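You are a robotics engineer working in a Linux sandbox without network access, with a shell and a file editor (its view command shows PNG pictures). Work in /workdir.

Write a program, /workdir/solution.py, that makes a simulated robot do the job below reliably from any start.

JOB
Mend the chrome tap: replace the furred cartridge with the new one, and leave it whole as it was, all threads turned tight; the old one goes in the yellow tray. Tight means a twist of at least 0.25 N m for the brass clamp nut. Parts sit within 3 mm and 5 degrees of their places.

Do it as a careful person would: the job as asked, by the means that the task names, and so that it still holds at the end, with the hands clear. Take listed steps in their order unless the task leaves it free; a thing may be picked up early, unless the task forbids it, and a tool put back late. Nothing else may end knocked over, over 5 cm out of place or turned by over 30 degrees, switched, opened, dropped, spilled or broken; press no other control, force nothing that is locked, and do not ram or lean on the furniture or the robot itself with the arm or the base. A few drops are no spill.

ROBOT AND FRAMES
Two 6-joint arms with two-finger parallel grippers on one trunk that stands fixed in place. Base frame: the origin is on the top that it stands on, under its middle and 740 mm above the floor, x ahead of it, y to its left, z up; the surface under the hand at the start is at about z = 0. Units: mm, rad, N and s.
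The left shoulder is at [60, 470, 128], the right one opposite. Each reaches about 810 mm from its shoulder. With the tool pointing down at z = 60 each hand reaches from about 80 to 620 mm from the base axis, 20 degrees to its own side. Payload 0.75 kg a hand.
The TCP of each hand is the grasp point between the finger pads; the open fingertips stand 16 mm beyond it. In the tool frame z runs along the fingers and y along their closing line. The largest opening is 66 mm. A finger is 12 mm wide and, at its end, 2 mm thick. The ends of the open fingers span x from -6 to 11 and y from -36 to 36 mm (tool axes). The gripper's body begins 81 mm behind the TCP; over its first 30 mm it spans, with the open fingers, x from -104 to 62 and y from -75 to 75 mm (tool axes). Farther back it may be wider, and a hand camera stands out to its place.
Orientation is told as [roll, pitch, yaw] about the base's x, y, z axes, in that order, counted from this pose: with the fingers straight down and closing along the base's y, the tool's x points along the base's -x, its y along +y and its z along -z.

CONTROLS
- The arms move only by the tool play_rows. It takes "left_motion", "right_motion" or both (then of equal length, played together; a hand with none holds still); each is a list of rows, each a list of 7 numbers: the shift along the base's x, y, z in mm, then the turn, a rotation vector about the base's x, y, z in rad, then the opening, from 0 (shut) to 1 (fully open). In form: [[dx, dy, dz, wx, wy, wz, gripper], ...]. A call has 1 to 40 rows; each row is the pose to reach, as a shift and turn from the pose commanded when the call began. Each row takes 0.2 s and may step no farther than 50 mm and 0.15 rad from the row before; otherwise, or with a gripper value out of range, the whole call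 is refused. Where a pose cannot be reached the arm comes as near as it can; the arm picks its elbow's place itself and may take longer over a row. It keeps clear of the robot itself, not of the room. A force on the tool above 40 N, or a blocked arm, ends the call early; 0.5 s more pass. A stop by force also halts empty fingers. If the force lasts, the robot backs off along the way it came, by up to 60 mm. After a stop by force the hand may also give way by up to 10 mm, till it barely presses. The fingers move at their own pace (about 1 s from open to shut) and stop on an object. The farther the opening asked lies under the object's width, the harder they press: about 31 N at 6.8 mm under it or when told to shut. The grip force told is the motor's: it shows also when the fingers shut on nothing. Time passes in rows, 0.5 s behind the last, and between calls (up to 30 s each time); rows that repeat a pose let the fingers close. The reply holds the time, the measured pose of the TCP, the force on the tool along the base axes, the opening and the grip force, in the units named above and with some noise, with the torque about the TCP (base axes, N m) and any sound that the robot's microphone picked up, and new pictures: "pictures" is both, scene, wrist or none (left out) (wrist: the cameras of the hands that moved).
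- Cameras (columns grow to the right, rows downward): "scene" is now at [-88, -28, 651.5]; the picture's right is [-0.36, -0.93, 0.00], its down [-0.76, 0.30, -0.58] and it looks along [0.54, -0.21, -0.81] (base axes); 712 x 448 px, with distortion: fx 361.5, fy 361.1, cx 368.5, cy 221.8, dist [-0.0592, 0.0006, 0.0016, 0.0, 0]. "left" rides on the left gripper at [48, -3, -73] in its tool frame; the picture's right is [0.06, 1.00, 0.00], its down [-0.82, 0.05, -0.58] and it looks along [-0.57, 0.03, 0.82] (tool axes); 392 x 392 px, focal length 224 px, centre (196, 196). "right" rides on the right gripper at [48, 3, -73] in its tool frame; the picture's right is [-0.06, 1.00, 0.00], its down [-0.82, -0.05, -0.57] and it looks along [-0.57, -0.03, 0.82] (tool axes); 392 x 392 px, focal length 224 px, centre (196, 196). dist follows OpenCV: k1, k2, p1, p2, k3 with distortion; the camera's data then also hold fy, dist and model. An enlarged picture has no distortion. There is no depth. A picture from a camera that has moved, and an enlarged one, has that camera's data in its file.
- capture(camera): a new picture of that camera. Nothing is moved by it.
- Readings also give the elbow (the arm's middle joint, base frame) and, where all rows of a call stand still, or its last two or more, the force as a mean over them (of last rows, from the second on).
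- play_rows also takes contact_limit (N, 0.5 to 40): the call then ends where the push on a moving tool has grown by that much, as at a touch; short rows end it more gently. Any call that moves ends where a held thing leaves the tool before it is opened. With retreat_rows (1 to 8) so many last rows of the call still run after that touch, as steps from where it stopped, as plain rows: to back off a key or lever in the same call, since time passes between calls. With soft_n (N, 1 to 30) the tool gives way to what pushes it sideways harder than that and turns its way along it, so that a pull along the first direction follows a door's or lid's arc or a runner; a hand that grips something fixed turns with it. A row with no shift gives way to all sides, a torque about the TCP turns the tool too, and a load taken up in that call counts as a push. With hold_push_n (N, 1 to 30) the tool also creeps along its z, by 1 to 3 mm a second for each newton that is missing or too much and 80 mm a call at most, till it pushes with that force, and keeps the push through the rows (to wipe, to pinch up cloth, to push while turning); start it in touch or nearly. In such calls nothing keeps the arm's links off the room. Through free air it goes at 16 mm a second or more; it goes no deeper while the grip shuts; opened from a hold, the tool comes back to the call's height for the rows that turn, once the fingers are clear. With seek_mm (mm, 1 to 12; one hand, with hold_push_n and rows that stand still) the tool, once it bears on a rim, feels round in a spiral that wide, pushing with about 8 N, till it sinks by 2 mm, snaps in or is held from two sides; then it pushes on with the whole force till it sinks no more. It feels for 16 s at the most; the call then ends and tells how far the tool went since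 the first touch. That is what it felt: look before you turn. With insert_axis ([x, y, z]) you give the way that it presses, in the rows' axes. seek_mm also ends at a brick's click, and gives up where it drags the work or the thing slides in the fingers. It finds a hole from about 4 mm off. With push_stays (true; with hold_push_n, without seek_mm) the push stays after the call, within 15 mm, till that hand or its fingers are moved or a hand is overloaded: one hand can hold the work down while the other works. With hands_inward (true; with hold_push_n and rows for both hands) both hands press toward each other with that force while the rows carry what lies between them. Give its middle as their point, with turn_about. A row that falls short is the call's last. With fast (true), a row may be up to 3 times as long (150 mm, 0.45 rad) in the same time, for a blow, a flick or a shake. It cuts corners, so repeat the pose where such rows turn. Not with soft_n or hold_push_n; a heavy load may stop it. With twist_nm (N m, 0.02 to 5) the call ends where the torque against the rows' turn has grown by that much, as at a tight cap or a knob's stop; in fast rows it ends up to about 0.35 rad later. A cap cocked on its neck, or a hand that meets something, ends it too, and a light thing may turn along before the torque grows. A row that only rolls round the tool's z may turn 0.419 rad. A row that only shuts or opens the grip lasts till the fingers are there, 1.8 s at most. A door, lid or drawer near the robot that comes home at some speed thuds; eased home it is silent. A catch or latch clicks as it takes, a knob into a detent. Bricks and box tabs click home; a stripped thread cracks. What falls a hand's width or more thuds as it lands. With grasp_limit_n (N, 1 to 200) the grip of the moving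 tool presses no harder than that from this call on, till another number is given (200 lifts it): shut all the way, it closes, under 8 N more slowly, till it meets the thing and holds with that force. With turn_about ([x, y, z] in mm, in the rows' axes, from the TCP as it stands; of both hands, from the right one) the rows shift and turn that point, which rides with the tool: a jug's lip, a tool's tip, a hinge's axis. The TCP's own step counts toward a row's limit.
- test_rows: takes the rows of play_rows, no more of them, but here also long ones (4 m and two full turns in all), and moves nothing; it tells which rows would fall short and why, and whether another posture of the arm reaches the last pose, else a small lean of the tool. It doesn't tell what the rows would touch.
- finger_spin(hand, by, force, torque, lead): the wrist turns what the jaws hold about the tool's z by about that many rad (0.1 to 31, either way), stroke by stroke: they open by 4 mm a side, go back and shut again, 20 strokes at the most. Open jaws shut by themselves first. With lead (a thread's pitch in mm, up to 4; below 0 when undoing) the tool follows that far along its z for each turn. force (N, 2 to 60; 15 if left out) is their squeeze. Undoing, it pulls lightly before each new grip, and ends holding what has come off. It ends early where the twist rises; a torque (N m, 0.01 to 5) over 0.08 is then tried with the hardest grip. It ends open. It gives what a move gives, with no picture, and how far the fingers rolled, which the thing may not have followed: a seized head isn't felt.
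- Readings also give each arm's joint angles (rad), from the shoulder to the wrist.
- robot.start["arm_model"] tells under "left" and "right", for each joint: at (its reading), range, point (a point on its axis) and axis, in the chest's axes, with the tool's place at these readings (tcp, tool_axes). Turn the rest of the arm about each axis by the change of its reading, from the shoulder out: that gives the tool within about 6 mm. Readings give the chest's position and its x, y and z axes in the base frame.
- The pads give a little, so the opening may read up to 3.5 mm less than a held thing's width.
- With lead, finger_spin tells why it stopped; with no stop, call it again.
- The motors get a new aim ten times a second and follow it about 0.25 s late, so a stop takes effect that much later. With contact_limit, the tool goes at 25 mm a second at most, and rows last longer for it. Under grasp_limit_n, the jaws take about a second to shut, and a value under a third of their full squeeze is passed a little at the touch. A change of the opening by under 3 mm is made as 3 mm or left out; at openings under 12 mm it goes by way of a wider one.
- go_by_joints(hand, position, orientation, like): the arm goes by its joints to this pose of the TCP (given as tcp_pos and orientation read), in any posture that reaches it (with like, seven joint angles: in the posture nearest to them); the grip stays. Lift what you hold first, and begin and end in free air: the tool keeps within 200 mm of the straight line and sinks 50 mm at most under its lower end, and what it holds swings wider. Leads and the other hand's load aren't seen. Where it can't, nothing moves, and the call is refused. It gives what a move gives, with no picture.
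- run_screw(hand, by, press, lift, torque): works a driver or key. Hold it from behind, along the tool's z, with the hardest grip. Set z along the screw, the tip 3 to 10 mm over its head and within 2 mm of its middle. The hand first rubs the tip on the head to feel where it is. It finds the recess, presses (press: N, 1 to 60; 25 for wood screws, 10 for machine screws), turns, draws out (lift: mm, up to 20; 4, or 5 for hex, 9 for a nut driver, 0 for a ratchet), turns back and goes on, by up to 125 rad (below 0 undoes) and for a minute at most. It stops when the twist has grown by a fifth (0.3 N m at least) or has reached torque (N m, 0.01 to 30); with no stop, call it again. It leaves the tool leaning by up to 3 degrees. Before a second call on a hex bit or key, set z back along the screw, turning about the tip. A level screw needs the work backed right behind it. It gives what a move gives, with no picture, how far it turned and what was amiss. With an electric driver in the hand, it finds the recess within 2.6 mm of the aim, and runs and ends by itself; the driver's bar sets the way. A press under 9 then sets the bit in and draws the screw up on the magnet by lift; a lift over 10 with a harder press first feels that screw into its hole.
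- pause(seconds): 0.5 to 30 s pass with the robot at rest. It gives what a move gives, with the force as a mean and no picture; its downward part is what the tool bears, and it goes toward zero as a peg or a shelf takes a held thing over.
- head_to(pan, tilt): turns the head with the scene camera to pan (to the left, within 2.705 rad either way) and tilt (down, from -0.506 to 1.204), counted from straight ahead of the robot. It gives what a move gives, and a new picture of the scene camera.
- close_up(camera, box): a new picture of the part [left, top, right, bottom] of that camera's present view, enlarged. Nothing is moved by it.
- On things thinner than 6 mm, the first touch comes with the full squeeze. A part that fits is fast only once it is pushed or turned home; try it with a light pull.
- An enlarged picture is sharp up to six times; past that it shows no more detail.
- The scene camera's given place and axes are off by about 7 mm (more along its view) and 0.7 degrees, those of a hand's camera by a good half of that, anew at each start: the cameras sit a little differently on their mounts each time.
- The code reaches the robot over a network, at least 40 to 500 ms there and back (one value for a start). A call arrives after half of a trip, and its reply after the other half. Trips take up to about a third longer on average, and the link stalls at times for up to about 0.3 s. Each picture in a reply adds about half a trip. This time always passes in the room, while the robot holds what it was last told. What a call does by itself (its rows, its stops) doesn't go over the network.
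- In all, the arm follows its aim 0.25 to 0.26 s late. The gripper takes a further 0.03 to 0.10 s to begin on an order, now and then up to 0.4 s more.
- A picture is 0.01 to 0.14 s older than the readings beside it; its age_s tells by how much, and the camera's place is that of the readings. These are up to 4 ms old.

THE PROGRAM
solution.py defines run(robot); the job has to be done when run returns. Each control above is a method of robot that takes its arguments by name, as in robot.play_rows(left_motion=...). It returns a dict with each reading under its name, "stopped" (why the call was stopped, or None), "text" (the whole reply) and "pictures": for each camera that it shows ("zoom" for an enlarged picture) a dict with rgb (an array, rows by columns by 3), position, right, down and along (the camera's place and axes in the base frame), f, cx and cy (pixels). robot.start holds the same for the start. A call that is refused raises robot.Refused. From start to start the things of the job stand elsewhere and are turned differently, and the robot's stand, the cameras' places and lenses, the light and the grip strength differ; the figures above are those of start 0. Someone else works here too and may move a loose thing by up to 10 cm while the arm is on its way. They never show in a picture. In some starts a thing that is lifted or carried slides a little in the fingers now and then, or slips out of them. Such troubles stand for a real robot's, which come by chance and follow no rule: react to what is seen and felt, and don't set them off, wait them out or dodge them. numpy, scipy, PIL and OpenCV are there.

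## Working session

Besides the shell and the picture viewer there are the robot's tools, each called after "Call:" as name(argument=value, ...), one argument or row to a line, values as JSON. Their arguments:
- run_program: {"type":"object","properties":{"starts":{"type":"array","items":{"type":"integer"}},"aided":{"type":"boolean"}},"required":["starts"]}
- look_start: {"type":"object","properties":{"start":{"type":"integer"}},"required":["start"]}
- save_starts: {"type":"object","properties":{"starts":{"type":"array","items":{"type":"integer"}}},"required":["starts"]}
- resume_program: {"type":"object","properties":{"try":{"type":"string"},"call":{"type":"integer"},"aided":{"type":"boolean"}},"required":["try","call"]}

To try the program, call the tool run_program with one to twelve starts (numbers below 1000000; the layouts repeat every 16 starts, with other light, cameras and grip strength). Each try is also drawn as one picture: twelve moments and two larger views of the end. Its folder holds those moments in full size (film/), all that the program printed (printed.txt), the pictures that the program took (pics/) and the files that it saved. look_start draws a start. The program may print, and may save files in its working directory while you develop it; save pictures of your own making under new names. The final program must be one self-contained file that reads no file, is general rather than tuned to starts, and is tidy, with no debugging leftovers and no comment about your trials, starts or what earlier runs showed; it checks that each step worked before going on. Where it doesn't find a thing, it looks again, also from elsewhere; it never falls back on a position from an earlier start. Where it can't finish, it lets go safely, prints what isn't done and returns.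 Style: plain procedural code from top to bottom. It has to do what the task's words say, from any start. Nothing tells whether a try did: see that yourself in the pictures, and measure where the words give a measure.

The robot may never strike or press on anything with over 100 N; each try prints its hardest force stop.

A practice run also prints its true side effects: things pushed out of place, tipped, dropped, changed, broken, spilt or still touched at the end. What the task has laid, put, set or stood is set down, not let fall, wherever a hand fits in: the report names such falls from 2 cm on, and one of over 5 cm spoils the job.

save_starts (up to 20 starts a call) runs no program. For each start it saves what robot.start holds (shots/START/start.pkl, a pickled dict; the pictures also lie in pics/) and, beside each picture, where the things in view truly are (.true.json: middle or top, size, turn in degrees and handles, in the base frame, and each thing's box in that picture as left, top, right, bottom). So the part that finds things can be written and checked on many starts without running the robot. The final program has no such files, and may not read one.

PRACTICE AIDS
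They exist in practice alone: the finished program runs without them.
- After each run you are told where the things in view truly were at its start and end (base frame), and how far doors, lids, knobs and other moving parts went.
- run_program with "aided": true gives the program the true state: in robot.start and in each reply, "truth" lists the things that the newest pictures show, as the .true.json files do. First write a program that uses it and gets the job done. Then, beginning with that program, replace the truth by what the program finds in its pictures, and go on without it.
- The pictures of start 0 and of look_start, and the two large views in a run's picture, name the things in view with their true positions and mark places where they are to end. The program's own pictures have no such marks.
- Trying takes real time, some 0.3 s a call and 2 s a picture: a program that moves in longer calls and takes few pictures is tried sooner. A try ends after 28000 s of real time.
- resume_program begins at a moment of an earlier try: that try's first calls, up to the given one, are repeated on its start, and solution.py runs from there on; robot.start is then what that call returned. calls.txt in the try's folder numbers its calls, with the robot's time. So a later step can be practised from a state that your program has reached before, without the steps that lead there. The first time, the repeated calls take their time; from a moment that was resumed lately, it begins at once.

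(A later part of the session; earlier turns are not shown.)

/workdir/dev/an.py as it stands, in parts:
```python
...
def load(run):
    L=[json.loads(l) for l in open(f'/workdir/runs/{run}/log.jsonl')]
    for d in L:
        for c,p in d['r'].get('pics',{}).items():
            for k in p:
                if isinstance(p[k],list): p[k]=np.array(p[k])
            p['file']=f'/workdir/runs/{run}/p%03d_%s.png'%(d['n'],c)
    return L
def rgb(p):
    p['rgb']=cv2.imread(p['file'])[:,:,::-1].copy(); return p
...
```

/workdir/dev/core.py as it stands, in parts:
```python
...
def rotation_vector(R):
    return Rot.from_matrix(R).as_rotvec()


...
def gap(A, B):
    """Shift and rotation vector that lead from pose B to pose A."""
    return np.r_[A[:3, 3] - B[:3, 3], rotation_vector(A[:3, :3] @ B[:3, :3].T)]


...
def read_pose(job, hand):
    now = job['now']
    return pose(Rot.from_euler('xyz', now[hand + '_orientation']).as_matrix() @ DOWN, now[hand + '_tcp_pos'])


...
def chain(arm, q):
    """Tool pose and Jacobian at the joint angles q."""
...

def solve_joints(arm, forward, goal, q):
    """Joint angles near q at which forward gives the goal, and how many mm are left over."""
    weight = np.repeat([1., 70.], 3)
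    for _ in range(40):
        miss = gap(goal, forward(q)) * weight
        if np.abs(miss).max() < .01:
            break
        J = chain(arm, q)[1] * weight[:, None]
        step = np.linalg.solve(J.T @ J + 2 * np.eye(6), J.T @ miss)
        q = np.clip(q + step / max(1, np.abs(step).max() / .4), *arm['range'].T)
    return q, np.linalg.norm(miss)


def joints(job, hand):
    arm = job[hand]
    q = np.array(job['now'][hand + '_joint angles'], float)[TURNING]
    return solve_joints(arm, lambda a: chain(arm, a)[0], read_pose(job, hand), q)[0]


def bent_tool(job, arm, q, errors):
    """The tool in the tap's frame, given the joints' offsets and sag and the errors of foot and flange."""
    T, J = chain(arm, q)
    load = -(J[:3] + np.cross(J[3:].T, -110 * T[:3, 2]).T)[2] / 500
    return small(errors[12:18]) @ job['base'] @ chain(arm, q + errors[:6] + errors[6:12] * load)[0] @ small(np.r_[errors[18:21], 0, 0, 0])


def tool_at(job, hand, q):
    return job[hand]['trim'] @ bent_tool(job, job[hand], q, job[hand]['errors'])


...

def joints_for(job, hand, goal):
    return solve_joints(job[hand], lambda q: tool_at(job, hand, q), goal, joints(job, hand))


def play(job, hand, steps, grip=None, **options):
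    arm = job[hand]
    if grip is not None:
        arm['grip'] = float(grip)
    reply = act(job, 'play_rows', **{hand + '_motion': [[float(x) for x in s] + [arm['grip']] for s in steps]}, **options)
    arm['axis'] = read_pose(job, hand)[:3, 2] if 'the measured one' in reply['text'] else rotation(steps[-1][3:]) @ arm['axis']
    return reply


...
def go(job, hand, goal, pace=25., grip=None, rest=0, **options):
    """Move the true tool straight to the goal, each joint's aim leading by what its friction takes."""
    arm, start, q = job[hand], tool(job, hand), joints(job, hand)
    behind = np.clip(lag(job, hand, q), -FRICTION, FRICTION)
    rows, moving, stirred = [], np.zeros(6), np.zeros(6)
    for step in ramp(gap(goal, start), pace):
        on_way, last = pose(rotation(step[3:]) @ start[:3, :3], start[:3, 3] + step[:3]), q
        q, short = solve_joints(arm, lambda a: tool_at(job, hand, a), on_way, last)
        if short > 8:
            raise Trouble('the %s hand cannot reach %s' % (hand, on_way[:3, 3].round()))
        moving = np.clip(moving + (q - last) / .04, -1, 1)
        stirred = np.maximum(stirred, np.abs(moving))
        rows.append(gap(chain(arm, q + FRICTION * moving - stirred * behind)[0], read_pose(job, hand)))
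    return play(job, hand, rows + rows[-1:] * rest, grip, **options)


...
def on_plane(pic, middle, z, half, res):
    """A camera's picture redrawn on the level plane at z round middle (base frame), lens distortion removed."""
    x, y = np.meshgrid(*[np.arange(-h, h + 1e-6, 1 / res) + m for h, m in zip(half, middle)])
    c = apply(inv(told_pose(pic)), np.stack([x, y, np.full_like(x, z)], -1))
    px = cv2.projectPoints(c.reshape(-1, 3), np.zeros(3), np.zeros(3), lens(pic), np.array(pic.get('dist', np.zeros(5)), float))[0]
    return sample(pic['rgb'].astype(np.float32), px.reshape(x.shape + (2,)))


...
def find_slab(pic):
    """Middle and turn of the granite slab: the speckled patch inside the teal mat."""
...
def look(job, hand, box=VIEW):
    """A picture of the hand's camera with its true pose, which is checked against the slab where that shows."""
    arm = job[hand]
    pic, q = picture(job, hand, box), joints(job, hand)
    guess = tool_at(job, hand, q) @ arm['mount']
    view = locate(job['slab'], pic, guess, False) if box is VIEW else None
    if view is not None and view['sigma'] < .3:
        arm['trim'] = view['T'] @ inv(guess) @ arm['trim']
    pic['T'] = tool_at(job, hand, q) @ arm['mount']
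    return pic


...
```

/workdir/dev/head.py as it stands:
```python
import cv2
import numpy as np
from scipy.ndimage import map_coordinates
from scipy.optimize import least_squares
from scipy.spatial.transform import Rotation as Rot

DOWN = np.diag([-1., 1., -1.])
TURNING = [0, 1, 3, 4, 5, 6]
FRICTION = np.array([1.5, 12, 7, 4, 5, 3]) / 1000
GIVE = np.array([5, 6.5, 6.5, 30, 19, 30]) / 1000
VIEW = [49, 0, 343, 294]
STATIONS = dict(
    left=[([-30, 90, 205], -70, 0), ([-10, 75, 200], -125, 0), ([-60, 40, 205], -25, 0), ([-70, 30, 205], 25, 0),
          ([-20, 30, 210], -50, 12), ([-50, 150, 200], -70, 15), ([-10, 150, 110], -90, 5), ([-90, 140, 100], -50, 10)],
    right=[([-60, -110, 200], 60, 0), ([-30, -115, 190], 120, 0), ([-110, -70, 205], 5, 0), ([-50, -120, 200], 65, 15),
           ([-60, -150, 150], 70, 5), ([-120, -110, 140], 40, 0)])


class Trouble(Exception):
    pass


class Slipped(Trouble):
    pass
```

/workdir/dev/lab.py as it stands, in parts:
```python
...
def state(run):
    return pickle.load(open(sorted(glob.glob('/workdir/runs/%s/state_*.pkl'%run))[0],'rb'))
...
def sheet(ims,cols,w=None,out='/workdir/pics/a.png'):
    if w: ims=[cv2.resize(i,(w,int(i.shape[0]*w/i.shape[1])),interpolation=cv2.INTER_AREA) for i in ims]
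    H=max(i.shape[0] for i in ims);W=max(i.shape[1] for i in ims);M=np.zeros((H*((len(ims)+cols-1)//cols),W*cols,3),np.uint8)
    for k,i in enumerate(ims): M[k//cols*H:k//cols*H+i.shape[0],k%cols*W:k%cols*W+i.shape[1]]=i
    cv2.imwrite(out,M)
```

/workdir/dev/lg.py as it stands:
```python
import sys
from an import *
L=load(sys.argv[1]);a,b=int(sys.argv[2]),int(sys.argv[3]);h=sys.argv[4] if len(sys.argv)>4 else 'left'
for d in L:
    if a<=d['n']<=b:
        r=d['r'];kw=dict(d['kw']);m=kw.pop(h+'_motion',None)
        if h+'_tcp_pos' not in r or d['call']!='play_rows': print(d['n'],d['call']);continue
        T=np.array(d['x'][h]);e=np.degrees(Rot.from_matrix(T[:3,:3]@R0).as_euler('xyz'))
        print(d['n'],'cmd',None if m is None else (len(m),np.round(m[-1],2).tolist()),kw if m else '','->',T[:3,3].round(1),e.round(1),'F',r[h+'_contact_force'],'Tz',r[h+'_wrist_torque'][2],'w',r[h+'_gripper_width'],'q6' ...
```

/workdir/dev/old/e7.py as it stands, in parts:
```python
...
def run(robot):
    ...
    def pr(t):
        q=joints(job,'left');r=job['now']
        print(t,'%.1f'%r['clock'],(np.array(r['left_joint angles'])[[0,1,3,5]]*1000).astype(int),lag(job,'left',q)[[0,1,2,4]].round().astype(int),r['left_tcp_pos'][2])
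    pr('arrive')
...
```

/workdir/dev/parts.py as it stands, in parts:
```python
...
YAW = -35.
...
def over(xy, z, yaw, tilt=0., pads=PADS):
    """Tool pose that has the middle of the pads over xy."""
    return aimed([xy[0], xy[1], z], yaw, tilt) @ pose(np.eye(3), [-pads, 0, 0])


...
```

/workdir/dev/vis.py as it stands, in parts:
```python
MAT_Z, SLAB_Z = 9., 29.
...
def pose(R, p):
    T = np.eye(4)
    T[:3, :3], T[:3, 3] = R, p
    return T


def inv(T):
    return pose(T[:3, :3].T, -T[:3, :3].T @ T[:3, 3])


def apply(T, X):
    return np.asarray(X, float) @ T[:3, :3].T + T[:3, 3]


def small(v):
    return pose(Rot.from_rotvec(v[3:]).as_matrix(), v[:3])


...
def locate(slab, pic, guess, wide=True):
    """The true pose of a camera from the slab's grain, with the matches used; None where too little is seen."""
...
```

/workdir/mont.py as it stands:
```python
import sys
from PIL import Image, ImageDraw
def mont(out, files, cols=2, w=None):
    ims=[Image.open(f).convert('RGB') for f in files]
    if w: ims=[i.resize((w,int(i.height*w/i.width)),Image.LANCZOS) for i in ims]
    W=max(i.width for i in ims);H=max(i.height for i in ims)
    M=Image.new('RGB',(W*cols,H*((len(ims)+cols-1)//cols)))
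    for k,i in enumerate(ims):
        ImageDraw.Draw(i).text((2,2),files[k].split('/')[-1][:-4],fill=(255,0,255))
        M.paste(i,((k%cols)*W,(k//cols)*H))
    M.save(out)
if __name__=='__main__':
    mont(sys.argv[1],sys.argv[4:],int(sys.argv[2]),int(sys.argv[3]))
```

```bash
cd /workdir/runs; f(){ grep -v Traceback 027_start$1/dev.txt | cut -c1-150 | awk -v a=$2 '$1+0>=a' | grep -v "tint\|  yaw\|   held"; }; f 4 378; echo ---5; f 5 385; echo ---8; f 8 385
```

```text
382 == refit lever
382 == find left lever
385   fit lever (30, 30, 0) [-95.1 238.6  35. ] lean [ 0. -0.] seen 0.85 | T  [262, 278, 22] y-91 t0
385   fit lever (2, 2, 0) [-95.1 238.6  35. ] lean [ 0. -0.] seen 0.86 | T  [262, 278, 22] y-91 t0
387   fit lever (10, 10, 0) [-95.4 238.6  35. ] lean [ 0. -0.] seen 0.83 | T  [262, 278, 22] y-91 t0
387   fit lever (2, 2, 0) [-95.4 238.6  35. ] lean [ 0. -0.] seen 0.84 | T  [262, 278, 22] y-91 t0
391 grip lever p [-93.9 237.8  27.4] o [  0.3   0.2 -35.3] F [1.8, 0.0, 6.3] Tz -0.04 w 47.1 q6 0.05
393   fit lever (10, 2, 10) [-95.5 238.9  86.6] lean [ 0.4 -0.4] seen 0.93 | T  [261, 279, 74] y-91 t0
393 == put_on lever
397   fit lever (10, 2, 10) [  2.3  -3.5 187.6] lean [ 0.4 -1.5] seen 0.86 | T  [357, 38, 175] y-90 t1
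399   fit lever (10, 2, 10) [  0.4   1.6 179.6] lean [-0.1 -2.4] seen 0.87 | T  [355, 42, 167] y-91 t1
402   fit lever (10, 2, 10) [  1.   -0.6 192.1] lean [-0.9 -2.2] seen 0.83 | T  [355, 39, 181] y-89 t2
403 push 8  p [  3.1   0.6 159.8] o [ -2.6   0.5 -33.2] F [11.0, -13.2, 11.7] Tz -0.13 w 47.1 q6 0.29
404   fit lever (10, 2, 10) [  2.5   0.7 166. ] lean [-1.3 -4.9] seen 0.76 | T  [357, 40, 155] y-89 t3
409   fit lever (2, 2, 8) [  2.5   0.3 165.5] lean [-0. -0.] seen 0.88 | T  [357, 40, 153] y-90 t0
409 == press_home lever
411 !! heard: snap
411 push 24  p [  4.2  -2.5 182.3] o [ -1.4  -4.4 -34.7] F [5.8, -9.2, 31.5] Tz -0.01 w 30.0 q6 0.28
414 for name in ('ring','nut','shroud','lever'): refit(job,name)
---5
385 push 8  p [  3.8  -2.8 124.5] o [ -0.6  -1.2 -35.5] F [6.9, -9.7, 12.0] Tz 0.01 w 48.6 q6 0.50
386   fit shroud (10, 2, 10) [  2.1  -1.4 138.3] lean [-0.2 -0.2] seen 0.83 | T  [290, -10, 121] y-89 t1
392   fit shroud (2, 2, 8) [  1.2   0.4 139.1] lean [-0. -0.] seen 0.77 | T  [290, -9, 121] y-90 t0
392 == press_home shroud
396 !! heard: snap
396 push 24  p [  3.6  -0.1 151.2] o [ -1.3  -3.1 -35. ] F [0.5, -1.4, 29.5] Tz 0.04 w 30.3 q6 0.51
401 == refit lever
401 == find left lever
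404   fit lever (30, 30, 0) [-102.9  245.5   35. ] lean [0. 0.] seen 0.79 | T  [159, 224, 22] y-90 t0
404   fit lever (2, 2, 0) [-102.8  245.5   35. ] lean [0. 0.] seen 0.72 | T  [159, 224, 22] y-90 t0
406   fit lever (10, 10, 0) [-103.8  247.2   35. ] lean [ 0. -0.] seen 0.57 | T  [159, 224, 22] y-90 t0
406   fit lever (2, 2, 0) [-105.2  248.9   35. ] lean [ 0. -0.] seen 0.52 | T  [159, 224, 22] y-90 t0
406 == find left lever
409   fit lever (30, 30, 0) [-103.   246.5   35. ] lean [ 0. -0.] seen 0.77 | T  [159, 224, 22] y-90 t0
409   fit lever (2, 2, 0) [-102.9  246.6   35. ] lean [ 0. -0.] seen 0.71 | T  [159, 224, 22] y-90 t0
411   fit lever (10, 10, 0) [-105.5  248.9   35. ] lean [ 0. -0.] seen 0.53 | T  [159, 224, 22] y-90 t0
411   fit lever (2, 2, 0) [-107.4  248.3   35. ] lean [ 0. -0.] seen 0.57 | T  [159, 224, 22] y-90 t0
411 == find left lever
414   fit lever (30, 30, 0) [-103.   246.7   35. ] lean [ 0. -0.] seen 0.73 | T  [159, 224, 22] y-90 t0
414   fit lever (2, 2, 0) [-102.9  246.7   35. ] lean [ 0. -0.] seen 0.71 | T  [159, 224, 22] y-90 t0
416   fit lever (10, 10, 0) [-105.3  249.3   35. ] lean [ 0. -0.] seen 0.51 | T  [159, 224, 22] y-90 t0
416   fit lever (2, 2, 0) [-105.2  249.4   35. ] lean [ 0. -0.] seen 0.57 | T  [159, 224, 22] y-90 t0
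416 == find left lever
419   fit lever (30, 30, 0) [-104.2  248.3   35. ] lean [ 0. -0.] seen 0.68 | T  [159, 224, 22] y-90 t0
419   fit lever (2, 2, 0) [-104.2  248.2   35. ] lean [ 0. -0.] seen 0.66 | T  [159, 224, 22] y-90 t0
421   fit lever (10, 10, 0) [-105.8  248.8   35. ] lean [ 0. -0.] seen 0.49 | T  [159, 224, 22] y-90 t0
421   fit lever (2, 2, 0) [-105.7  248.9   35. ] lean [ 0. -0.] seen 0.49 | T  [159, 224, 22] y-90 t0
421 == find left lever
424   fit lever (30, 30, 0) [-104.   248.2   35. ] lean [ 0. -0.] seen 0.61 | T  [159, 224, 22] y-90 t0
424   fit lever (2, 2, 0) [-104.   248.2   35. ] lean [ 0. -0.] seen 0.60 | T  [159, 224, 22] y-90 t0
427   spots lever [[-98.0, 238.0], [40.0, 68.0], [-52.0, -66.0], [188.0, 192.0]]
430   fit lever (30, 30, 0) [-103.   246.5   35. ] lean [ 0. -0.] seen 0.64 | T  [159, 224, 22] y-90 t0
430   fit lever (2, 2, 0) [-102.8  246.3   35. ] lean [ 0. -0.] seen 0.68 | T  [159, 224, 22] y-90 t0
432   fit lever (10, 10, 0) [-104.8  249.    35. ] lean [-0. -0.] seen 0.58 | T  [159, 224, 22] y-90 t0
432   fit lever (2, 2, 0) [-105.4  248.8   35. ] lean [ 0. -0.] seen 0.49 | T  [159, 224, 22] y-90 t0
---8
386   fit shroud (2, 2, 8) [  0.8  -0.7 140.5] lean [-0. -0.] seen 0.87 | T  [391, 39, 121] y-90 t0
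386 == press_home shroud
393 !! heard: snap
393 push 24  p [  4.1  -1.8 156.2] o [ -0.9  -3.4 -34.9] F [0.5, -1.3, 30.8] Tz 0.04 w 30.1 q6 0.29
397 == refit lever
397 == find left lever
400   fit lever (30, 30, 0) [-95.3 238.5  35. ] lean [ 0. -0.] seen 0.93 | T  [263, 276, 22] y-91 t0
400   fit lever (2, 2, 0) [-95.3 238.5  35. ] lean [ 0. -0.] seen 0.93 | T  [263, 276, 22] y-91 t0
402   fit lever (10, 10, 0) [-95.6 238.3  35. ] lean [ 0. -0.] seen 0.90 | T  [263, 276, 22] y-91 t0
402   fit lever (2, 2, 0) [-95.6 238.3  35. ] lean [ 0. -0.] seen 0.90 | T  [263, 276, 22] y-91 t0
406 grip lever p [-92.9 236.3  27.9] o [  0.   -0.  -34.9] F [2.9, -1.8, 6.2] Tz -0.07 w 47.0 q6 0.07
408   fit lever (10, 2, 10) [-96.  239.6  85.9] lean [1.6 1.5] seen 0.88 | T  [262, 278, 73] y-91 t0
408 == put_on lever
412   fit lever (10, 2, 10) [ -2.5  -2.6 191.9] lean [2.3 0.3] seen 0.88 | T  [356, 39, 178] y-90 t2
416   fit lever (10, 2, 10) [  2.6  -2.6 186.5] lean [-0.6  5.5] seen 0.78 | T  [361, 41, 176] y-90 t3
416 me
```

```bash
cd /workdir/dev; cat > t36.py <<'E'
from lab import *
import sys
for s in sys.argv[1:]:
    run='027_start%s'%s
    for f in sorted(glob.glob('/workdir/runs/%s/state_*.pkl'%run),key=lambda f:int(f.split('_')[-1][:-4])):
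        j=pickle.load(open(f,'rb'));T=j['left']['trim'];print(f.split('/')[-1],T[:3,3].round(1),np.degrees(rotation_vector(T[:3,:3])).round(2),(apply(T,[0,0,150])-[0,0,150]).round(1))
E
python3 t36.py 5 4; grep "fit" ../runs/027_start5/dev.txt | grep "(30, 30\|(10, 10, 0" | head -8 | cut -c1-150; cd ..; python3 mont.py pics/a.png 3 400 runs/027_start5/p404_zoom.png runs/027_start5/p406_zoom.png runs/027_start5/p392_zoom.png
```

```text
state_44.pkl [0. 0. 0.] [0. 0. 0.] [0. 0. 0.]
state_55.pkl [-0.2 -1.  -0. ] [-0.02  0.1  -0.22] [ 0. -1. -0.]
state_63.pkl [-0.2 -1.  -0. ] [-0.02  0.1  -0.22] [ 0. -1. -0.]
state_79.pkl [ 0.1 -1.6 -0. ] [-0.07 -0.01 -0.28] [ 0.1 -1.4 -0. ]
state_87.pkl [ 0.1 -1.6 -0. ] [-0.07 -0.01 -0.28] [ 0.1 -1.4 -0. ]
state_131.pkl [-0.3 -0.4  0.1] [ 0.14  0.06 -0.29] [-0.1 -0.8  0.1]
state_140.pkl [-0.3 -0.4  0.1] [ 0.14  0.06 -0.29] [-0.1 -0.8  0.1]
state_154.pkl [ 0.1 -1.6 -0.2] [-0.02 -0.05 -0.27] [-0.  -1.5 -0.2]
state_164.pkl [ 0.1 -1.6 -0.2] [-0.02 -0.05 -0.27] [-0.  -1.5 -0.2]
state_180.pkl [ 0.1 -1.6 -0.2] [-0.02 -0.05 -0.27] [-0.  -1.5 -0.2]
state_189.pkl [ 0.1 -1.6 -0.2] [-0.02 -0.05 -0.27] [-0.  -1.5 -0.2]
state_206.pkl [ 0.1 -1.6 -0.2] [-0.02 -0.05 -0.27] [-0.  -1.5 -0.2]
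state_220.pkl [ 0.1 -1.6 -0.2] [-0.02 -0.05 -0.27] [-0.  -1.5 -0.2]
state_257.pkl [-0.3 -1.1 -0.4] [ 0.01  0.07 -0.25] [-0.1 -1.1 -0.4]
state_273.pkl [-0.3 -1.1 -0.4] [ 0.01  0.07 -0.25] [-0.1 -1.1 -0.4]
state_289.pkl [-0.1 -1.7 -0.2] [-0.1   0.01 -0.27] [-0.1 -1.4 -0.2]
state_301.pkl [ 0.3 -0.9  0.3] [-0.18 -0.04 -0.37] [ 0.2 -0.5  0.3]
state_317.pkl [ 0.2 -1.2 -0.5] [ 0.01 -0.02 -0.29] [ 0.2 -1.2 -0.4]
state_358.pkl [-0.2 -1.2 -0.4] [-0.01  0.01 -0.2 ] [-0.1 -1.2 -0.3]
state_371.pkl [-0.2 -1.2 -0.4] [-0.01  0.01 -0.2 ] [-0.1 -1.2 -0.3]
state_392.pkl [ 0.4 -2.  -9.9] [-0.25  0.18 -0.14] [ 1.2 -1.8 -4. ]
state_401.pkl [ 0.4 -2.  -9.9] [-0.25  0.18 -0.14] [ 1.2 -1.8 -4. ]
state_406.pkl [ 0.4 -2.  -9.9] [-0.25  0.18 -0.14] [ 1.2 -1.8 -4. ]
state_411.pkl [ 0.4 -2.  -9.9] [-0.25  0.18 -0.14] [ 1.2 -1.8 -4. ]
state_416.pkl [ 0.4 -2.  -9.9] [-0.25  0.18 -0.14] [ 1.2 -1.8 -4. ]
state_421.pkl [ 0.4 -2.  -9.9] [-0.25  0.18 -0.14] [ 1.2 -1.8 -4. ]
state_44.pkl [0. 0. 0.] [0. 0. 0.] [0. 0. 0.]
state_57.pkl [-0.5 -0.8  0.7] [ 0.03  0.21 -0.  ] [ 0.1 -0.9  0.7]
state_65.pkl [-0.5 -0.8  0.7] [ 0.03  0.21 -0.  ] [ 0.1 -0.9  0.7]
state_81.pkl [ 0.1 -0.7 -0.3] [0.01 0.1  0.04] [ 0.4 -0.7 -0.3]
state_89.pkl [ 0.1 -0.7 -0.3] [0.01 0.1  0.04] [ 0.4 -0.7 -0.3]
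state_129.pkl [ 0.2 -0.  -0. ] [ 0.1  -0.09  0.03] [-0.  -0.3 -0. ]
state_138.pkl [ 0.2 -0.  -0. ] [ 0.1  -0.09  0.03] [-0.  -0.3 -0. ]
state_156.pkl [ 0.1 -0.7  0.2] [0.02 0.11 0.02] [ 0.4 -0.8  0.2]
state_166.pkl [ 0.1 -0.7  0.2] [0.02 0.11 0.02] [ 0.4 -0.8  0.2]
state_183.pkl [ 0.1 -0.7  0.2] [0.02 0.11 0.02] [ 0.4 -0.8  0.2]
state_192.pkl [ 0.1 -0.7  0.2] [0.02 0.11 0.02] [ 0.4 -0.8  0.2]
state_207.pkl [ 0.1 -0.7  0.2] [0.02 0.11 0.02] [ 0.4 -0.8  0.2]
state_221.pkl [ 0.1 -0.7  0.2] [0.02 0.11 0.02] [ 0.4 -0.8  0.2]
state_242.pkl [ 0.8 -1.   0.4] [ 0.04  0.07 -0.02] [ 1.  -1.2  0.4]
state_254.pkl [ 0.8 -1.   0.4] [ 0.04  0.07 -0.02] [ 1.  -1.2  0.4]
state_274.pkl [ 1.  -1.4  0.3] [-0.01  0.03 -0.  ] [ 1.  -1.4  0.3]
state_286.pkl [ 0.8  0.3 -0.2] [-0.03 -0.09  0.07] [ 0.6  0.3 -0.2]
state_297.pkl [ 0.4 -0.5 -0.3] [0.03 0.04 0.02] [ 0.5 -0.6 -0.3]
state_344.pkl [ 0.5 -1.7  0.4] [-0.14  0.07 -0.19] [ 0.7 -1.3  0.4]
state_355.pkl [ 0.5 -1.7  0.4] [-0.14  0.07 -0.19] [ 0.7 -1.3  0.4]
state_372.pkl [ 0.2 -0.5  0.2] [0.05 0.14 0.06] [ 0.6 -0.7  0.2]
state_382.pkl [ 0.2 -0.5  0.2] [0.05 0.14 0.06] [ 0.6 -0.7  0.2]
state_393.pkl [-0.5  0.1  0.9] [-0.19 -0.11 -0.06] [-0.6  0.5  0.9]
state_409.pkl [-2.6  2.4 -0.3] [-0.07  0.4   0.14] [-0.7  1.5 -0.1]
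195   fit cartridge (30, 30, 0) [  79.8 -161.3   74.5] lean [0. 0.] seen 0.86 | T new [370, -169, 49] y-136 t0 fur [145, -238, 26] y-158 t90
197   fit cartridge (10, 10, 0) [  79.5 -161.5   74.5] lean [-0. -0.] seen 0.93 | T new [370, -169, 49] y-136 t0 fur [145, -238, 26] y-158 t90
260   fit ring (30, 30, 0) [ 35.7 145.8  18. ] lean [-0.  0.] seen 1.00 | T  [325, 137, 14] y-47 t0
262   fit ring (10, 10, 0) [ 35.7 146.2  18. ] lean [ 0. -0.] seen 1.00 | T  [325, 137, 14] y-47 t0
292   fit nut (30, 30, 0) [-51.8 152.   36. ] lean [ 0. -0.] seen 1.00 | T  [237, 142, 23] y-104 t0
294   fit nut (10, 10, 0) [-51.9 152.   36. ] lean [ 0. -0.] seen 1.00 | T  [237, 142, 23] y-104 t0
361   fit shroud (30, 30, 0) [ -1.7 235.3  47. ] lean [ 0. -0.] seen 0.98 | T  [288, 226, 28] y-89 t0
363   fit shroud (10, 10, 0) [ -1.7 235.5  47. ] lean [ 0. -0.] seen 0.98 | T  [288, 226, 28] y-89 t0
```

View /workdir/pics/a.png

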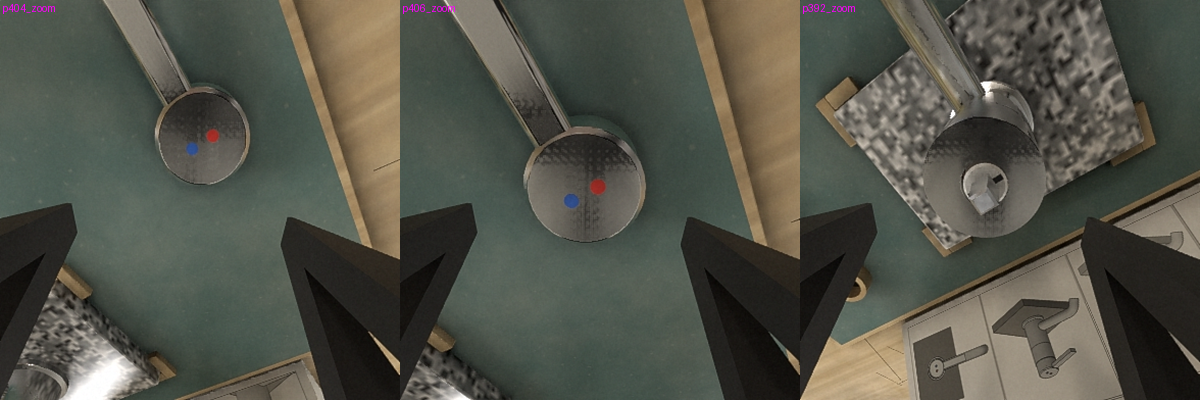

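```bash
cd /workdir/dev; for a in "1 47 57" "10 47 58" "7 50 58" "6 52 61" "4 52 56" "12 48 58"; do set -- $a; echo "--- $1"; python3 lg.py 027_start$1 $2 $3 | cut -c1-200; done; cd ..; python3 mont.py pics/a.png 3 500 runs/027_start15/p003_scene.png runs/027_start15/p004_scene.png runs/027_start15/p005_scene.png runs/027_start1/p057_zoom.png runs/027_start10/p058_zoom.png runs/027_start6/p061_zoom.png; ls runs/027_start15
```

```text
--- 1
47 close_up
48 cmd (1, [5.07, -3.95, 3.3, -0.07, -0.06, -0.02, 1.0]) {} -> [  1.9  -3.4 153.5] [  0.1   1.2 -35.3] F [13.6, -19.7, 4.6] Tz 0.02 w 65.9 q6 0.283 
49 cmd (1, [2.86, 0.66, 6.17, -0.01, -0.02, 0.0, 1.0]) {} -> [  3.1  -0.5 155.1] [  0.1   0.8 -35. ] F [2.2, -4.7, -2.7] Tz -0.06 w 65.9 q6 0.283 
50 cmd (1, [1.29, -2.09, 2.07, -0.0, -0.01, -0.0, 1.0]) {} -> [  5.2  -2.6 165.5] [ -0.3  -0.5 -35. ] F [-7.5, 10.1, -6.6] Tz 0.0 w 65.9 q6 0.281 
51 cmd (1, [-0.71, 0.23, -7.29, 0.01, 0.01, -0.0, 1.0]) {} -> [  5.9  -2.9 163.8] [ -0.2  -0.8 -35. ] F [7.1, -9.6, 4.4] Tz 0.01 w 65.9 q6 0.281 
52 cmd (1, [0.0, 0.0, 0.0, 0.0, 0.0, 0.0, 0.0]) {} -> [  4.2  -4.1 163.6] [ -0.1  -0.8 -35.1] F [8.4, -12.4, 7.7] Tz -0.02 w 46.9 q6 0.283 
53 cmd (2, [0.0, 0.0, 26.0, 0.0, 0.0, 0.0, 0.0]) {} -> [  5.   -2.9 183.3] [  0.   -0.1 -35.3] F [-1.3, 2.8, -4.2] Tz -0.01 w 47.1 q6 0.276 
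54 cmd (2, [-8.89, 9.87, -28.87, 0.1, 0.08, 0.0, 0.0]) {} -> [ -6.1   4.3 171.6] [  1.5   4.4 -35.8] F [3.7, -6.5, 13.1] Tz -0.03 w 46.0 q6 0.276 
55 cmd (3, [11.13, -8.83, 16.6, -0.09, -0.06, 0.01, 0.0]) {} -> [  2.7  -2.2 173.9] [  0.5   1.2 -35.2] F [2.8, -5.4, 3.1] Tz -0.01 w 45.8 q6 0.281 
56 cmd (2, [1.03, -0.65, 11.84, -0.02, -0.02, -0.0, 0.0]) {} -> [  6.8  -0.7 186.7] [ -0.2  -0.4 -34.9] F [-6.0, 7.3, -1.7] Tz 0.02 w 45.8 q6 0.279 
57 close_up
--- 10
47 close_up
48 cmd (2, [0.04, 1.65, 1.25, -0.02, -0.01, -0.0, 1.0]) {} -> [  5.7  -5.7 179.5] [ -0.1  -0.8 -35. ] F [12.0, -14.8, 4.1] Tz -0.01 w 65.9 q6 0.264 
49 cmd (2, [-1.88, 4.46, -13.15, 0.02, 0.02, -0.0, 1.0]) {} -> [  1.4  -1.  164.5] [  0.3   1.  -35.1] F [14.5, -20.1, 4.7] Tz 0.0 w 65.9 q6 0.264 
50 cmd (1, [2.17, -0.15, -7.45, -0.01, -0.01, 0.0, 1.0]) {} -> [  3.3  -1.6 156.6] [ -0.    0.7 -34.8] F [14.5, -19.3, 4.9] Tz 0.0 w 65.9 q6 0.265 
51 cmd (1, [1.22, -0.72, 3.62, -0.01, -0.01, -0.0, 1.0]) {} -> [  4.1  -1.2 159.1] [  0.1   0.3 -34.8] F [-0.1, 0.6, -4.3] Tz 0.0 w 65.9 q6 0.265 
52 cmd (1, [0.0, 0.0, 0.0, 0.0, 0.0, 0.0, 0.0]) {} -> [  3.4  -2.7 161.1] [ -0.   -0.  -34.8] F [8.6, -12.9, -0.1] Tz 0.03 w 47.2 q6 0.265 
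53 cmd (2, [0.0, 0.0, 26.0, 0.0, 0.0, 0.0, 0.0]) {} -> [  3.6  -1.9 175.4] [  0.5   1.7 -35.5] F [-9.8, 12.8, -23.9] Tz -0.04 w 46.8 q6 0.253 
54 cmd (2, [-1.93, 1.11, -5.66, 0.02, 0.01, 0.0, 0.0]) {} -> [  4.1  -1.9 176.3] [  0.4   1.2 -35. ] F [13.3, -17.5, 0.5] Tz 0.01 w 46.4 q6 0.262 
55 cmd (2, [-3.87, 2.76, -3.12, 0.03, 0.03, -0.01, 0.0]) {} -> [  3.6  -1.7 176.3] [  0.6   1.6 -35. ] F [13.9, -17.5, -3.3] Tz 0.1 w 46.4 q6 0.262 
56 cmd (2, [-1.79, 0.48, -3.57, 0.01, 0.02, -0.01, 0.0]) {} -> [  0.2  -0.5 177.4] [  0.6   2.4 -35.4] F [3.5, -4.6, -8.9] Tz 0.16 w 46.4 q6 0.257 
57 cmd (2, [1.71, -0.59, -3.84, 0.01, 0.0, 0.0, 0.0]) {} -> [  1.   -1.1 176.5] [  0.6   2.4 -35.4] F [7.9, -9.9, -3.1] Tz 0.13 w 46.4 q6 0.257 
58 close_up
--- 7
50 cmd (1, [2.37, -1.85, 1.03, -0.0, -0.01, 0.0, 1.0]) {} -> [  4.4  -0.9 169.9] [ -0.4  -0.7 -35.1] F [-11.4, 13.9, -7.0] Tz -0.01 w 65.5 q6 0.309 
51 cmd (1, [0.05, -1.61, -11.71, 0.01, 0.01, 0.0, 1.0]) {} -> [  6.4  -1.  162.1] [  0.   -0.4 -34.6] F [-3.9, 5.9, 0.2] Tz -0.03 w 65.5 q6 0.314 
52 cmd (1, [-2.08, -1.46, -1.89, 0.0, 0.01, -0.01, 1.0]) {} -> [  5.1  -1.4 157.4] [  0.1   0.3 -34.8] F [-12.4, 15.1, -6.0] Tz 0.07 w 65.5 q6 0.314 
53 cmd (1, [-0.76, -1.02, 3.38, -0.01, -0.0, -0.0, 1.0]) {} -> [  3.7  -2.7 159.9] [  0.1   0.1 -35. ] F [-11.2, 15.4, -6.0] Tz -0.02 w 65.5 q6 0.314 
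54 cmd (1, [0.0, 0.0, 0.0, 0.0, 0.0, 0.0, 0.0]) {} -> [  4.5  -2.8 160.2] [  0.2  -0.1 -35.1] F [-5.6, 7.4, 0.5] Tz 0.08 w 46.9 q6 0.311 
55 cmd (2, [0.0, 0.0, 26.0, 0.0, 0.0, 0.0, 0.0]) {} -> [  4.5  -3.3 161.5] [  0.9   2.6 -35.3] F [-17.1, 22.4, -27.9] Tz -0.1 w 47.3 q6 0.309 
56 cmd (2, [-0.65, 0.67, 3.15, 0.01, 0.01, -0.0, 0.0]) {} -> [  3.3  -4.  165.3] [  0.9   3.2 -35.6] F [-13.3, 16.9, -26.4] Tz -0.11 w 47.3 q6 0.305 
57 cmd (2, [0.96, 1.03, -0.21, 0.01, 0.01, 0.0, 0.0]) {} -> [  2.7  -5.6 168.2] [  1.1   3.3 -35.4] F [-2.8, 2.8, -17.5] Tz -0.09 w 46.9 q6 0.309 
58 cmd (2, [0.63, 3.55, 10.51, -0.01, -0.01, 0.0, 0.0]) {} -> [  3.7  -0.9 183.7] [  0.7   2.3 -35. ] F [2.1, -3.0, -4.1] Tz 0.01 w 46.9 q6 0.311 
--- 6
52 cmd (1, [0.68, -1.99, -11.56, 0.01, 0.01, 0.0, 1.0]) {} -> [  5.5  -3.1 163. ] [ -0.1  -0.8 -34.7] F [1.7, -1.8, 2.9] Tz -0.01 w 66.0 q6 0.302 
53 cmd (1, [-1.3, 0.31, -3.29, 0.01, 0.01, -0.01, 1.0]) {} -> [  3.8  -2.2 156.1] [  0.1   0.7 -34.7] F [-10.0, 12.2, -3.9] Tz 0.04 w 66.0 q6 0.302 
54 cmd (1, [0.69, -0.76, 6.06, -0.01, -0.01, -0.0, 1.0]) {} -> [  4.5  -2.2 156. ] [  0.3   0.6 -35.1] F [-7.8, 10.8, -5.0] Tz -0.03 w 66.0 q6 0.297 
55 cmd (1, [0.0, 0.0, 0.0, 0.0, 0.0, 0.0, 0.0]) {} -> [  4.9  -3.2 157.9] [  0.1   0.2 -35.1] F [10.2, -12.9, 9.4] Tz 0.03 w 46.9 q6 0.297 
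56 cmd (2, [0.0, 0.0, 26.0, 0.0, 0.0, 0.0, 0.0]) {} -> [  5.8  -4.5 172.7] [  0.3   1.3 -35.1] F [-1.5, 1.9, -5.0] Tz 0.0 w 47.1 q6 0.297 
57 cmd (2, [-2.29, 2.21, 7.98, 0.0, 0.0, -0.0, 0.0]) {} -> [  4.6  -2.2 182.1] [  0.2   0.9 -34.9] F [-1.1, 2.7, -5.4] Tz 0.01 w 46.9 q6 0.298 
58 cmd (1, [-1.31, 0.21, -7.04, 0.02, 0.02, -0.0, 0.0]) {} -> [  2.3   0.2 184.2] [  0.5   1.8 -34.8] F [3.4, -4.3, 1.9] Tz -0.02 w 46.9 q6 0.3 
59 cmd (1, [0.08, -1.18, -3.02, 0.01, 0.01, -0.0, 0.0]) {} -> [  2.2   0.5 183.6] [  0.6   1.9 -34.8] F [4.8, -4.9, 1.3] Tz 0.02 w 46.9 q6 0.3 
60 cmd (1, [0.5, -1.15, -5.29, 0.01, 0.01, -0.01, 0.0]) {} -> [  2.2   0.7 181.5] [  0.7   2.4 -35. ] F [-6.3, 8.4, -2.6] Tz -0.02 w 46.9 q6 0.297 
61 close_up
--- 4
52 cmd (1, [-1.17, -0.39, -3.17, 0.01, 0.01, 0.0, 1.0]) {} -> [  5.   -1.8 156.5] [  0.2   0.4 -35.1] F [-12.1, 16.6, -5.6] Tz 0.01 w 65.8 q6 0.271 
53 cmd (1, [-0.45, -0.85, 4.97, -0.01, -0.01, 0.0, 1.0]) {} -> [  3.3  -3.  159. ] [ -0.2   0.5 -34.5] F [-9.4, 12.9, -4.2] Tz 0.0 w 65.8 q6 0.281 
54 cmd (1, [0.0, 0.0, 0.0, 0.0, 0.0, 0.0, 0.0]) {} -> [  3.8  -2.6 159. ] [  0.    0.2 -34.5] F [-5.0, 7.2, -0.1] Tz -0.03 w 47.1 q6 0.281 
55 cmd (2, [0.0, 0.0, 26.0, 0.0, 0.0, 0.0, 0.0]) {} -> [  4.2  -3.6 186.1] [ -0.1   0.2 -34.8] F [-5.2, 6.1, -1.6] Tz -0.01 w 47.1 q6 0.278 
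56 close_up
--- 12
48 cmd (2, [2.05, 1.54, -11.78, -0.01, 0.0, -0.01, 1.0]) {} -> [  5.5  -2.7 179.5] [  0.1   0.2 -34.8] F [1.1, -3.5, 4.1] Tz 0.02 w 66.0 q6 0.487 
49 cmd (2, [-1.62, 0.43, -8.51, -0.0, -0.0, -0.01, 1.0]) {} -> [  5.6  -2.6 167.9] [  0.2   0.3 -35.1] F [4.0, -7.4, 3.2] Tz 0.03 w 66.0 q6 0.482 
50 cmd (2, [-1.7, 0.32, -7.87, -0.01, -0.0, 0.0, 1.0]) {} -> [  4.3  -2.3 150.7] [  0.2   0.3 -35. ] F [8.5, -14.9, 3.1] Tz 0.0 w 66.0 q6 0.483 
51 cmd (2, [0.01, -0.7, 11.33, -0.01, -0.0, 0.0, 1.0]) {} -> [  3.4  -2.1 157.5] [  0.1   0.5 -35.1] F [0.3, -3.2, -4.4] Tz 0.02 w 66.0 q6 0.485 
52 cmd (1, [0.0, 0.0, 0.0, 0.0, 0.0, 0.0, 0.0]) {} -> [  3.3  -2.1 158. ] [  0.1   0.5 -35. ] F [3.0, -6.1, -1.7] Tz 0.01 w 47.0 q6 0.485 
53 cmd (2, [0.0, 0.0, 26.0, 0.0, 0.0, 0.0, 0.0]) {} -> [  4.4  -2.5 184.7] [ -0.  -0. -35.] F [-0.5, 0.7, -5.8] Tz -0.02 w 47.0 q6 0.485 
54 cmd (1, [-1.94, 0.71, 4.37, -0.0, 0.0, 0.0, 0.0]) {} -> [  3.3  -2.2 189. ] [  0.1   0.1 -35. ] F [1.9, -0.8, -6.5] Tz 0.0 w 47.0 q6 0.485 
55 close_up
56 cmd (5, [-31.37, 41.57, 25.45, 0.01, 0.01, 0.0, 0.0]) {} -> [-26.1  36.8 220. ] [  0.2   0.8 -35.5] F [6.3, -12.6, 2.5] Tz -0.02 w 47.0 q6 0.504 
57 cmd (3, [-0.43, 71.92, -36.65, 0.0, -0.02, -0.01, 0.0]) {} -> [-29.9 108.3 187.9] [  0.5   0.3 -35.8] F [4.9, -9.5, 0.9] Tz 0.07 w 47.0 q6 0.429 
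58 cmd (6, [-63.52, 125.0, -90.83, 0.0, 0.0, -0.0, 0.0]) {} -> [-91.2 236.7 104.2] [  0.2  -0.4 -35.4] F [3.4, -7.6, -0.2] Tz 0.08 w 47.0 q6 0.394 
calls.txt
dev.txt
film
film.png
log.jsonl
p000_left.png
p000_right.png
p000_scene.png
p003_scene.png
p004_scene.png
p005_scene.png
p006_scene.png
p007_scene.png
pics
printed.txt
solution.py
```

View /workdir/pics/a.png

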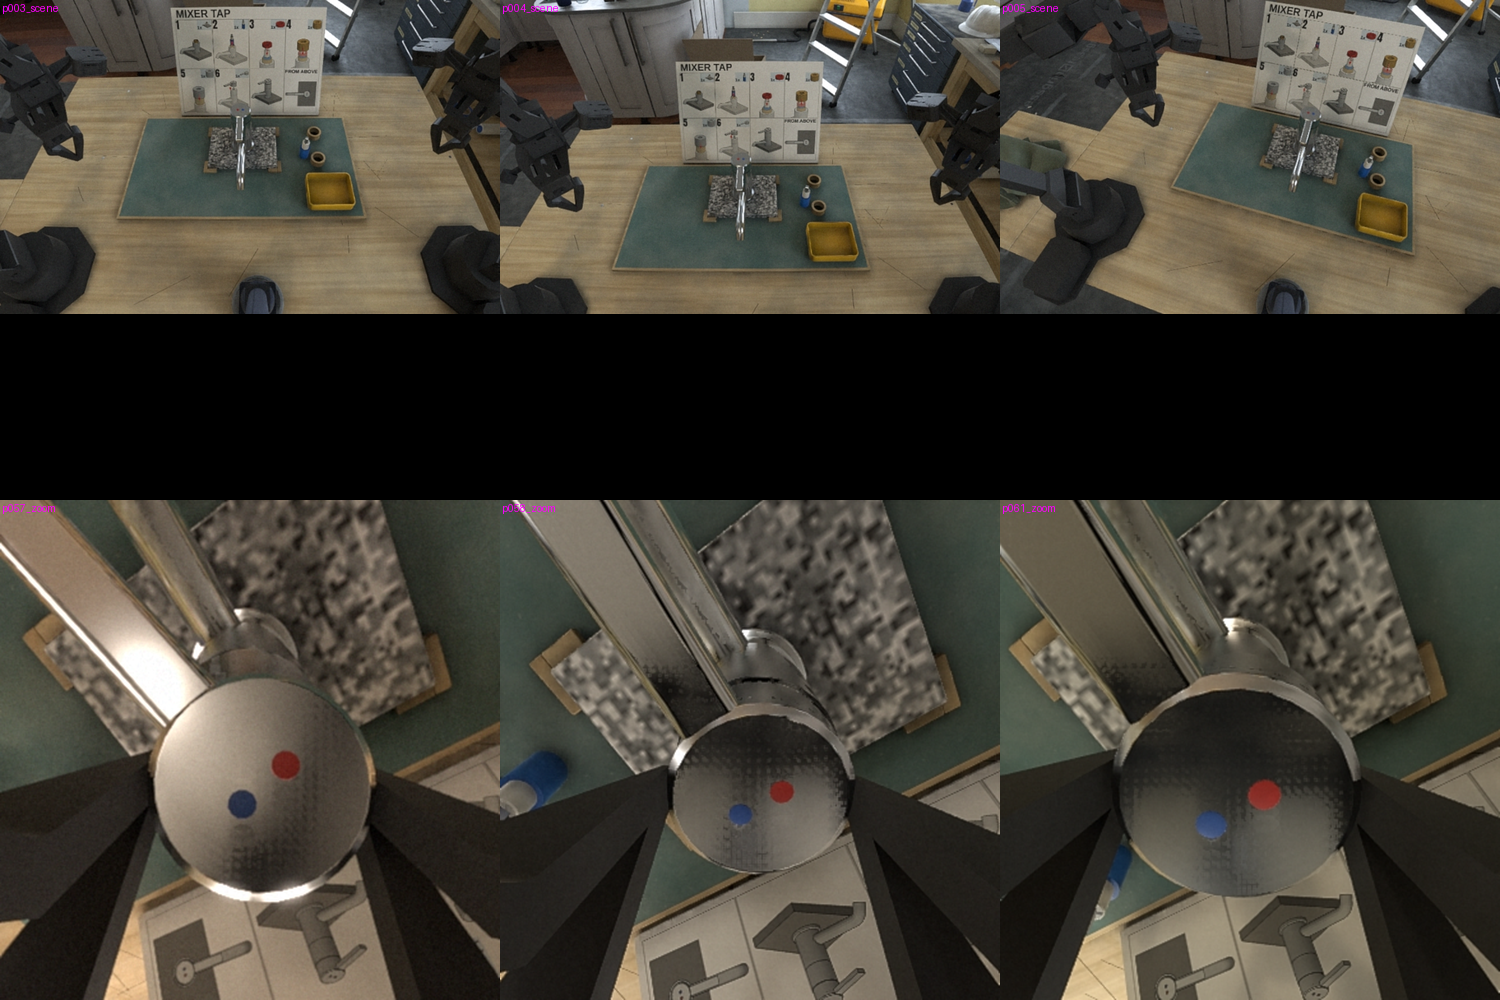

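```bash
cd /workdir/dev; python3 - <<'E'
import re
s=open('core.py').read()
a=s.index('def solve_joints');b=s.index('def bent_tool')
s=s[:a]+'''def joints(job, hand):
    """The joint readings, made to agree with the finer reading of the tool's pose."""
    q, weight = np.array(job['now'][hand + '_joint angles'], float)[TURNING], np.repeat([1., 200.], 3)
    T, J = chain(job[hand], q)
    J = J * weight[:, None]
    return q + np.linalg.solve(J.T @ J + 3000 * np.eye(6), J.T @ (gap(read_pose(job, hand), T) * weight))


'''+s[b:]
a=s.index('def joints_for');b=s.index('def play')
s=s[:a]+'''def joints_for(job, hand, goal, q=None):
    """Joint angles that bring the true tool to the goal, and what is left over in mm; at the end of its reach the tool leans."""
    arm, weight = job[hand], np.repeat([1., 70.], 3)
    q = joints(job, hand) if q is None else q
    for _ in range(30):
        miss, J = gap(goal, tool_at(job, hand, q)) * weight, chain(arm, q)[1] * weight[:, None]
        step = np.linalg.solve(J.T @ J + 2 * np.eye(6), J.T @ miss)
        if q[2] + step[2] < STRAIGHTEST:
            others, bend = J * (np.arange(6) != 2), STRAIGHTEST - q[2]
            step = np.linalg.solve(others.T @ others + 2 * np.eye(6), others.T @ (miss - J[:, 2] * bend))
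            step[2] = bend
        q = np.clip(q + step / max(1, np.abs(step).max() / .4), *arm['range'].T)
        if np.abs(step).max() < 1e-4:
            break
    return q, np.linalg.norm(miss)


'''+s[b:]
s=s.replace("q, short = solve_joints(arm, lambda a: tool_at(job, hand, a), on_way, last)","q, short = joints_for(job, hand, on_way, last)")
s=s.replace("if short > 8:","if short > 15:")
s=s.replace("""    guess = tool_at(job, hand, q) @ arm['mount']
    view = locate(job['slab'], pic, guess, False) if box is VIEW else None
    if view is not None and view['sigma'] < .3:
        arm['trim'] = view['T'] @ inv(guess) @ arm['trim']
""","""    view = locate(job['slab'], pic, tool_at(job, hand, q) @ arm['mount'], False) if box is VIEW else None
    if view is not None and view['sigma'] < .3:
        trim = gap(view['T'] @ inv(bent_tool(job, arm, q, arm['errors']) @ arm['mount']), np.eye(4))
        arm['trim'] = small(trim)
""")
open('core.py','w').write(s)
s=open('head.py').read()
s=s.replace("VIEW = [","STRAIGHTEST = .36\nVIEW = [")
open('head.py','w').write(s)
E
grep -n solve_joints *.py | grep -v "^t"; cat > t35.py <<'E'
from lab import *
for s in (13,1,10,11):
    run='027_start%d'%s;L=load(run);job=state(run)
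    job['now']=[d for d in L if 'clock' in d['r']][-1]['r']
    out=[]
    for z in (160,170,180,185,190,195,200,210,220):
        g=over([1,0],z,YAW);q,sh=joints_for(job,'left',g);e=gap(g,tool_at(job,'left',q));out.append('%.1f(%.2f %.1fmm %.1f°)'%(sh,q[2],np.linalg.norm(e[:3]),np.degrees(np.linalg.norm(e[3:]))))
    print(s,*out)
L=load('027_start6')
for d in L[55:61]: print(d['n'],d['r']['left_joint angles'])
ims=[]
for s in (15,1,3,4,5,6,7,8,10,11,12,13):
    L=load('027_start%d'%s);p=rgb(L[3]['r']['pics']['scene'])
    res, middle, half = .5, np.array([330., 0.]), np.array([330., 480.])
    top = cv2.GaussianBlur(on_plane(p, middle, MAT_Z, half, res), (0, 0), 1)
    green = np.log((top[..., 1] + 3) / (top[..., 0] + 3))
    wood = np.median(green[(top[..., 0] > 1.3 * top[..., 2]) & (top[..., 1] > 30)])
    print(s,round(wood,2),green[360:380,130:170].mean().round(2),top[360:380,130:170].mean((0,1)).round(),find_slab(p))
    ims.append(np.clip((green-wood)*400,0,255).astype(np.uint8)[...,None].repeat(3,2))
sheet(ims,6,250)
E
python3 t35.py
```

```text
13 0.0(0.55 0.0mm 0.0°) 0.0(0.46 0.0mm 0.0°) 0.4(0.36 0.1mm 0.3°) 1.2(0.36 0.4mm 0.9°) 1.9(0.36 0.7mm 1.5°) 2.7(0.36 1.0mm 2.1°) 3.5(0.36 1.3mm 2.7°) 5.1(0.36 1.9mm 3.9°) 6.8(0.36 2.5mm 5.2°)
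1 0.0(0.53 0.0mm 0.0°) 0.0(0.44 0.0mm 0.0°) 0.5(0.36 0.2mm 0.4°) 1.3(0.36 0.5mm 1.0°) 2.0(0.36 0.7mm 1.6°) 2.8(0.36 1.0mm 2.2°) 3.6(0.36 1.3mm 2.8°) 5.2(0.36 1.9mm 4.0°) 6.9(0.36 2.5mm 5.3°)
10 0.0(0.58 0.0mm 0.0°) 0.0(0.50 0.0mm 0.0°) 0.0(0.39 0.0mm 0.0°) 0.4(0.36 0.2mm 0.3°) 1.2(0.36 0.4mm 0.9°) 2.0(0.36 0.7mm 1.5°) 2.8(0.36 1.0mm 2.1°) 4.5(0.36 1.6mm 3.4°) 6.2(0.36 2.2mm 4.7°)
11 0.0(0.72 0.0mm 0.0°) 0.0(0.67 0.0mm 0.0°) 0.0(0.61 0.0mm 0.0°) 0.0(0.57 0.0mm 0.0°) 0.0(0.53 0.0mm 0.0°) 0.0(0.49 0.0mm 0.0°) 0.0(0.44 0.0mm 0.0°) 0.8(0.36 0.3mm 0.6°) 2.5(0.36 0.9mm 1.9°)
55 [0.902, 0.777, 0.0, 0.6, 0.03, 1.768, 0.297]
56 [0.902, 0.876, 0.0, 0.36, 0.033, 1.927, 0.297]
57 [0.902, 0.874, 0.0, 0.332, 0.033, 1.953, 0.298]
58 [0.902, 0.887, 0.0, 0.3, 0.031, 1.988, 0.3]
59 [0.902, 0.887, 0.0, 0.304, 0.031, 1.986, 0.3]
60 [0.902, 0.906, 0.0, 0.274, 0.031, 2.005, 0.297]
15 -0.12 0.18 [69. 84. 78.] None
1 -0.15 0.15 [73. 85. 76.] (array([395.77 ,  22.316]), np.float64(0.012738164769660703))
3 -0.09 0.21 [ 86. 106. 101.] (array([386.,  37.]), np.float64(0.0))
4 -0.06 0.23 [74. 94. 88.] (array([387.037,  43.725]), np.float64(-0.007633418632494121))
5 -0.15 0.1 [78. 87. 78.] (array([290.068,  -3.818]), np.float64(0.013422013563025312))
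6 -0.14 0.15 [72. 84. 74.] (array([392.041,  36.186]), np.float64(-0.007751796142948143))
7 -0.12 0.18 [69. 83. 74.] (array([398.95 ,  44.234]), np.float64(0.007092079646219125))
8 -0.16 0.12 [87. 99. 84.] (array([381.9  ,  51.328]), np.float64(0.006578852093755328))
10 -0.16 0.12 [83. 94. 82.] (array([394.,  59.]), np.float64(0.0))
11 -0.14 0.14 [ 86. 100.  88.] (array([374.085,  46.251]), np.float64(0.006578852093755328))
12 -0.21 0.07 [80. 86. 76.] (array([281.873,  53.691]), np.float64(-0.009708420595829359))
13 -0.14 0.17 [69. 82. 73.] (array([388.,  41.]), np.float64(0.0))
```

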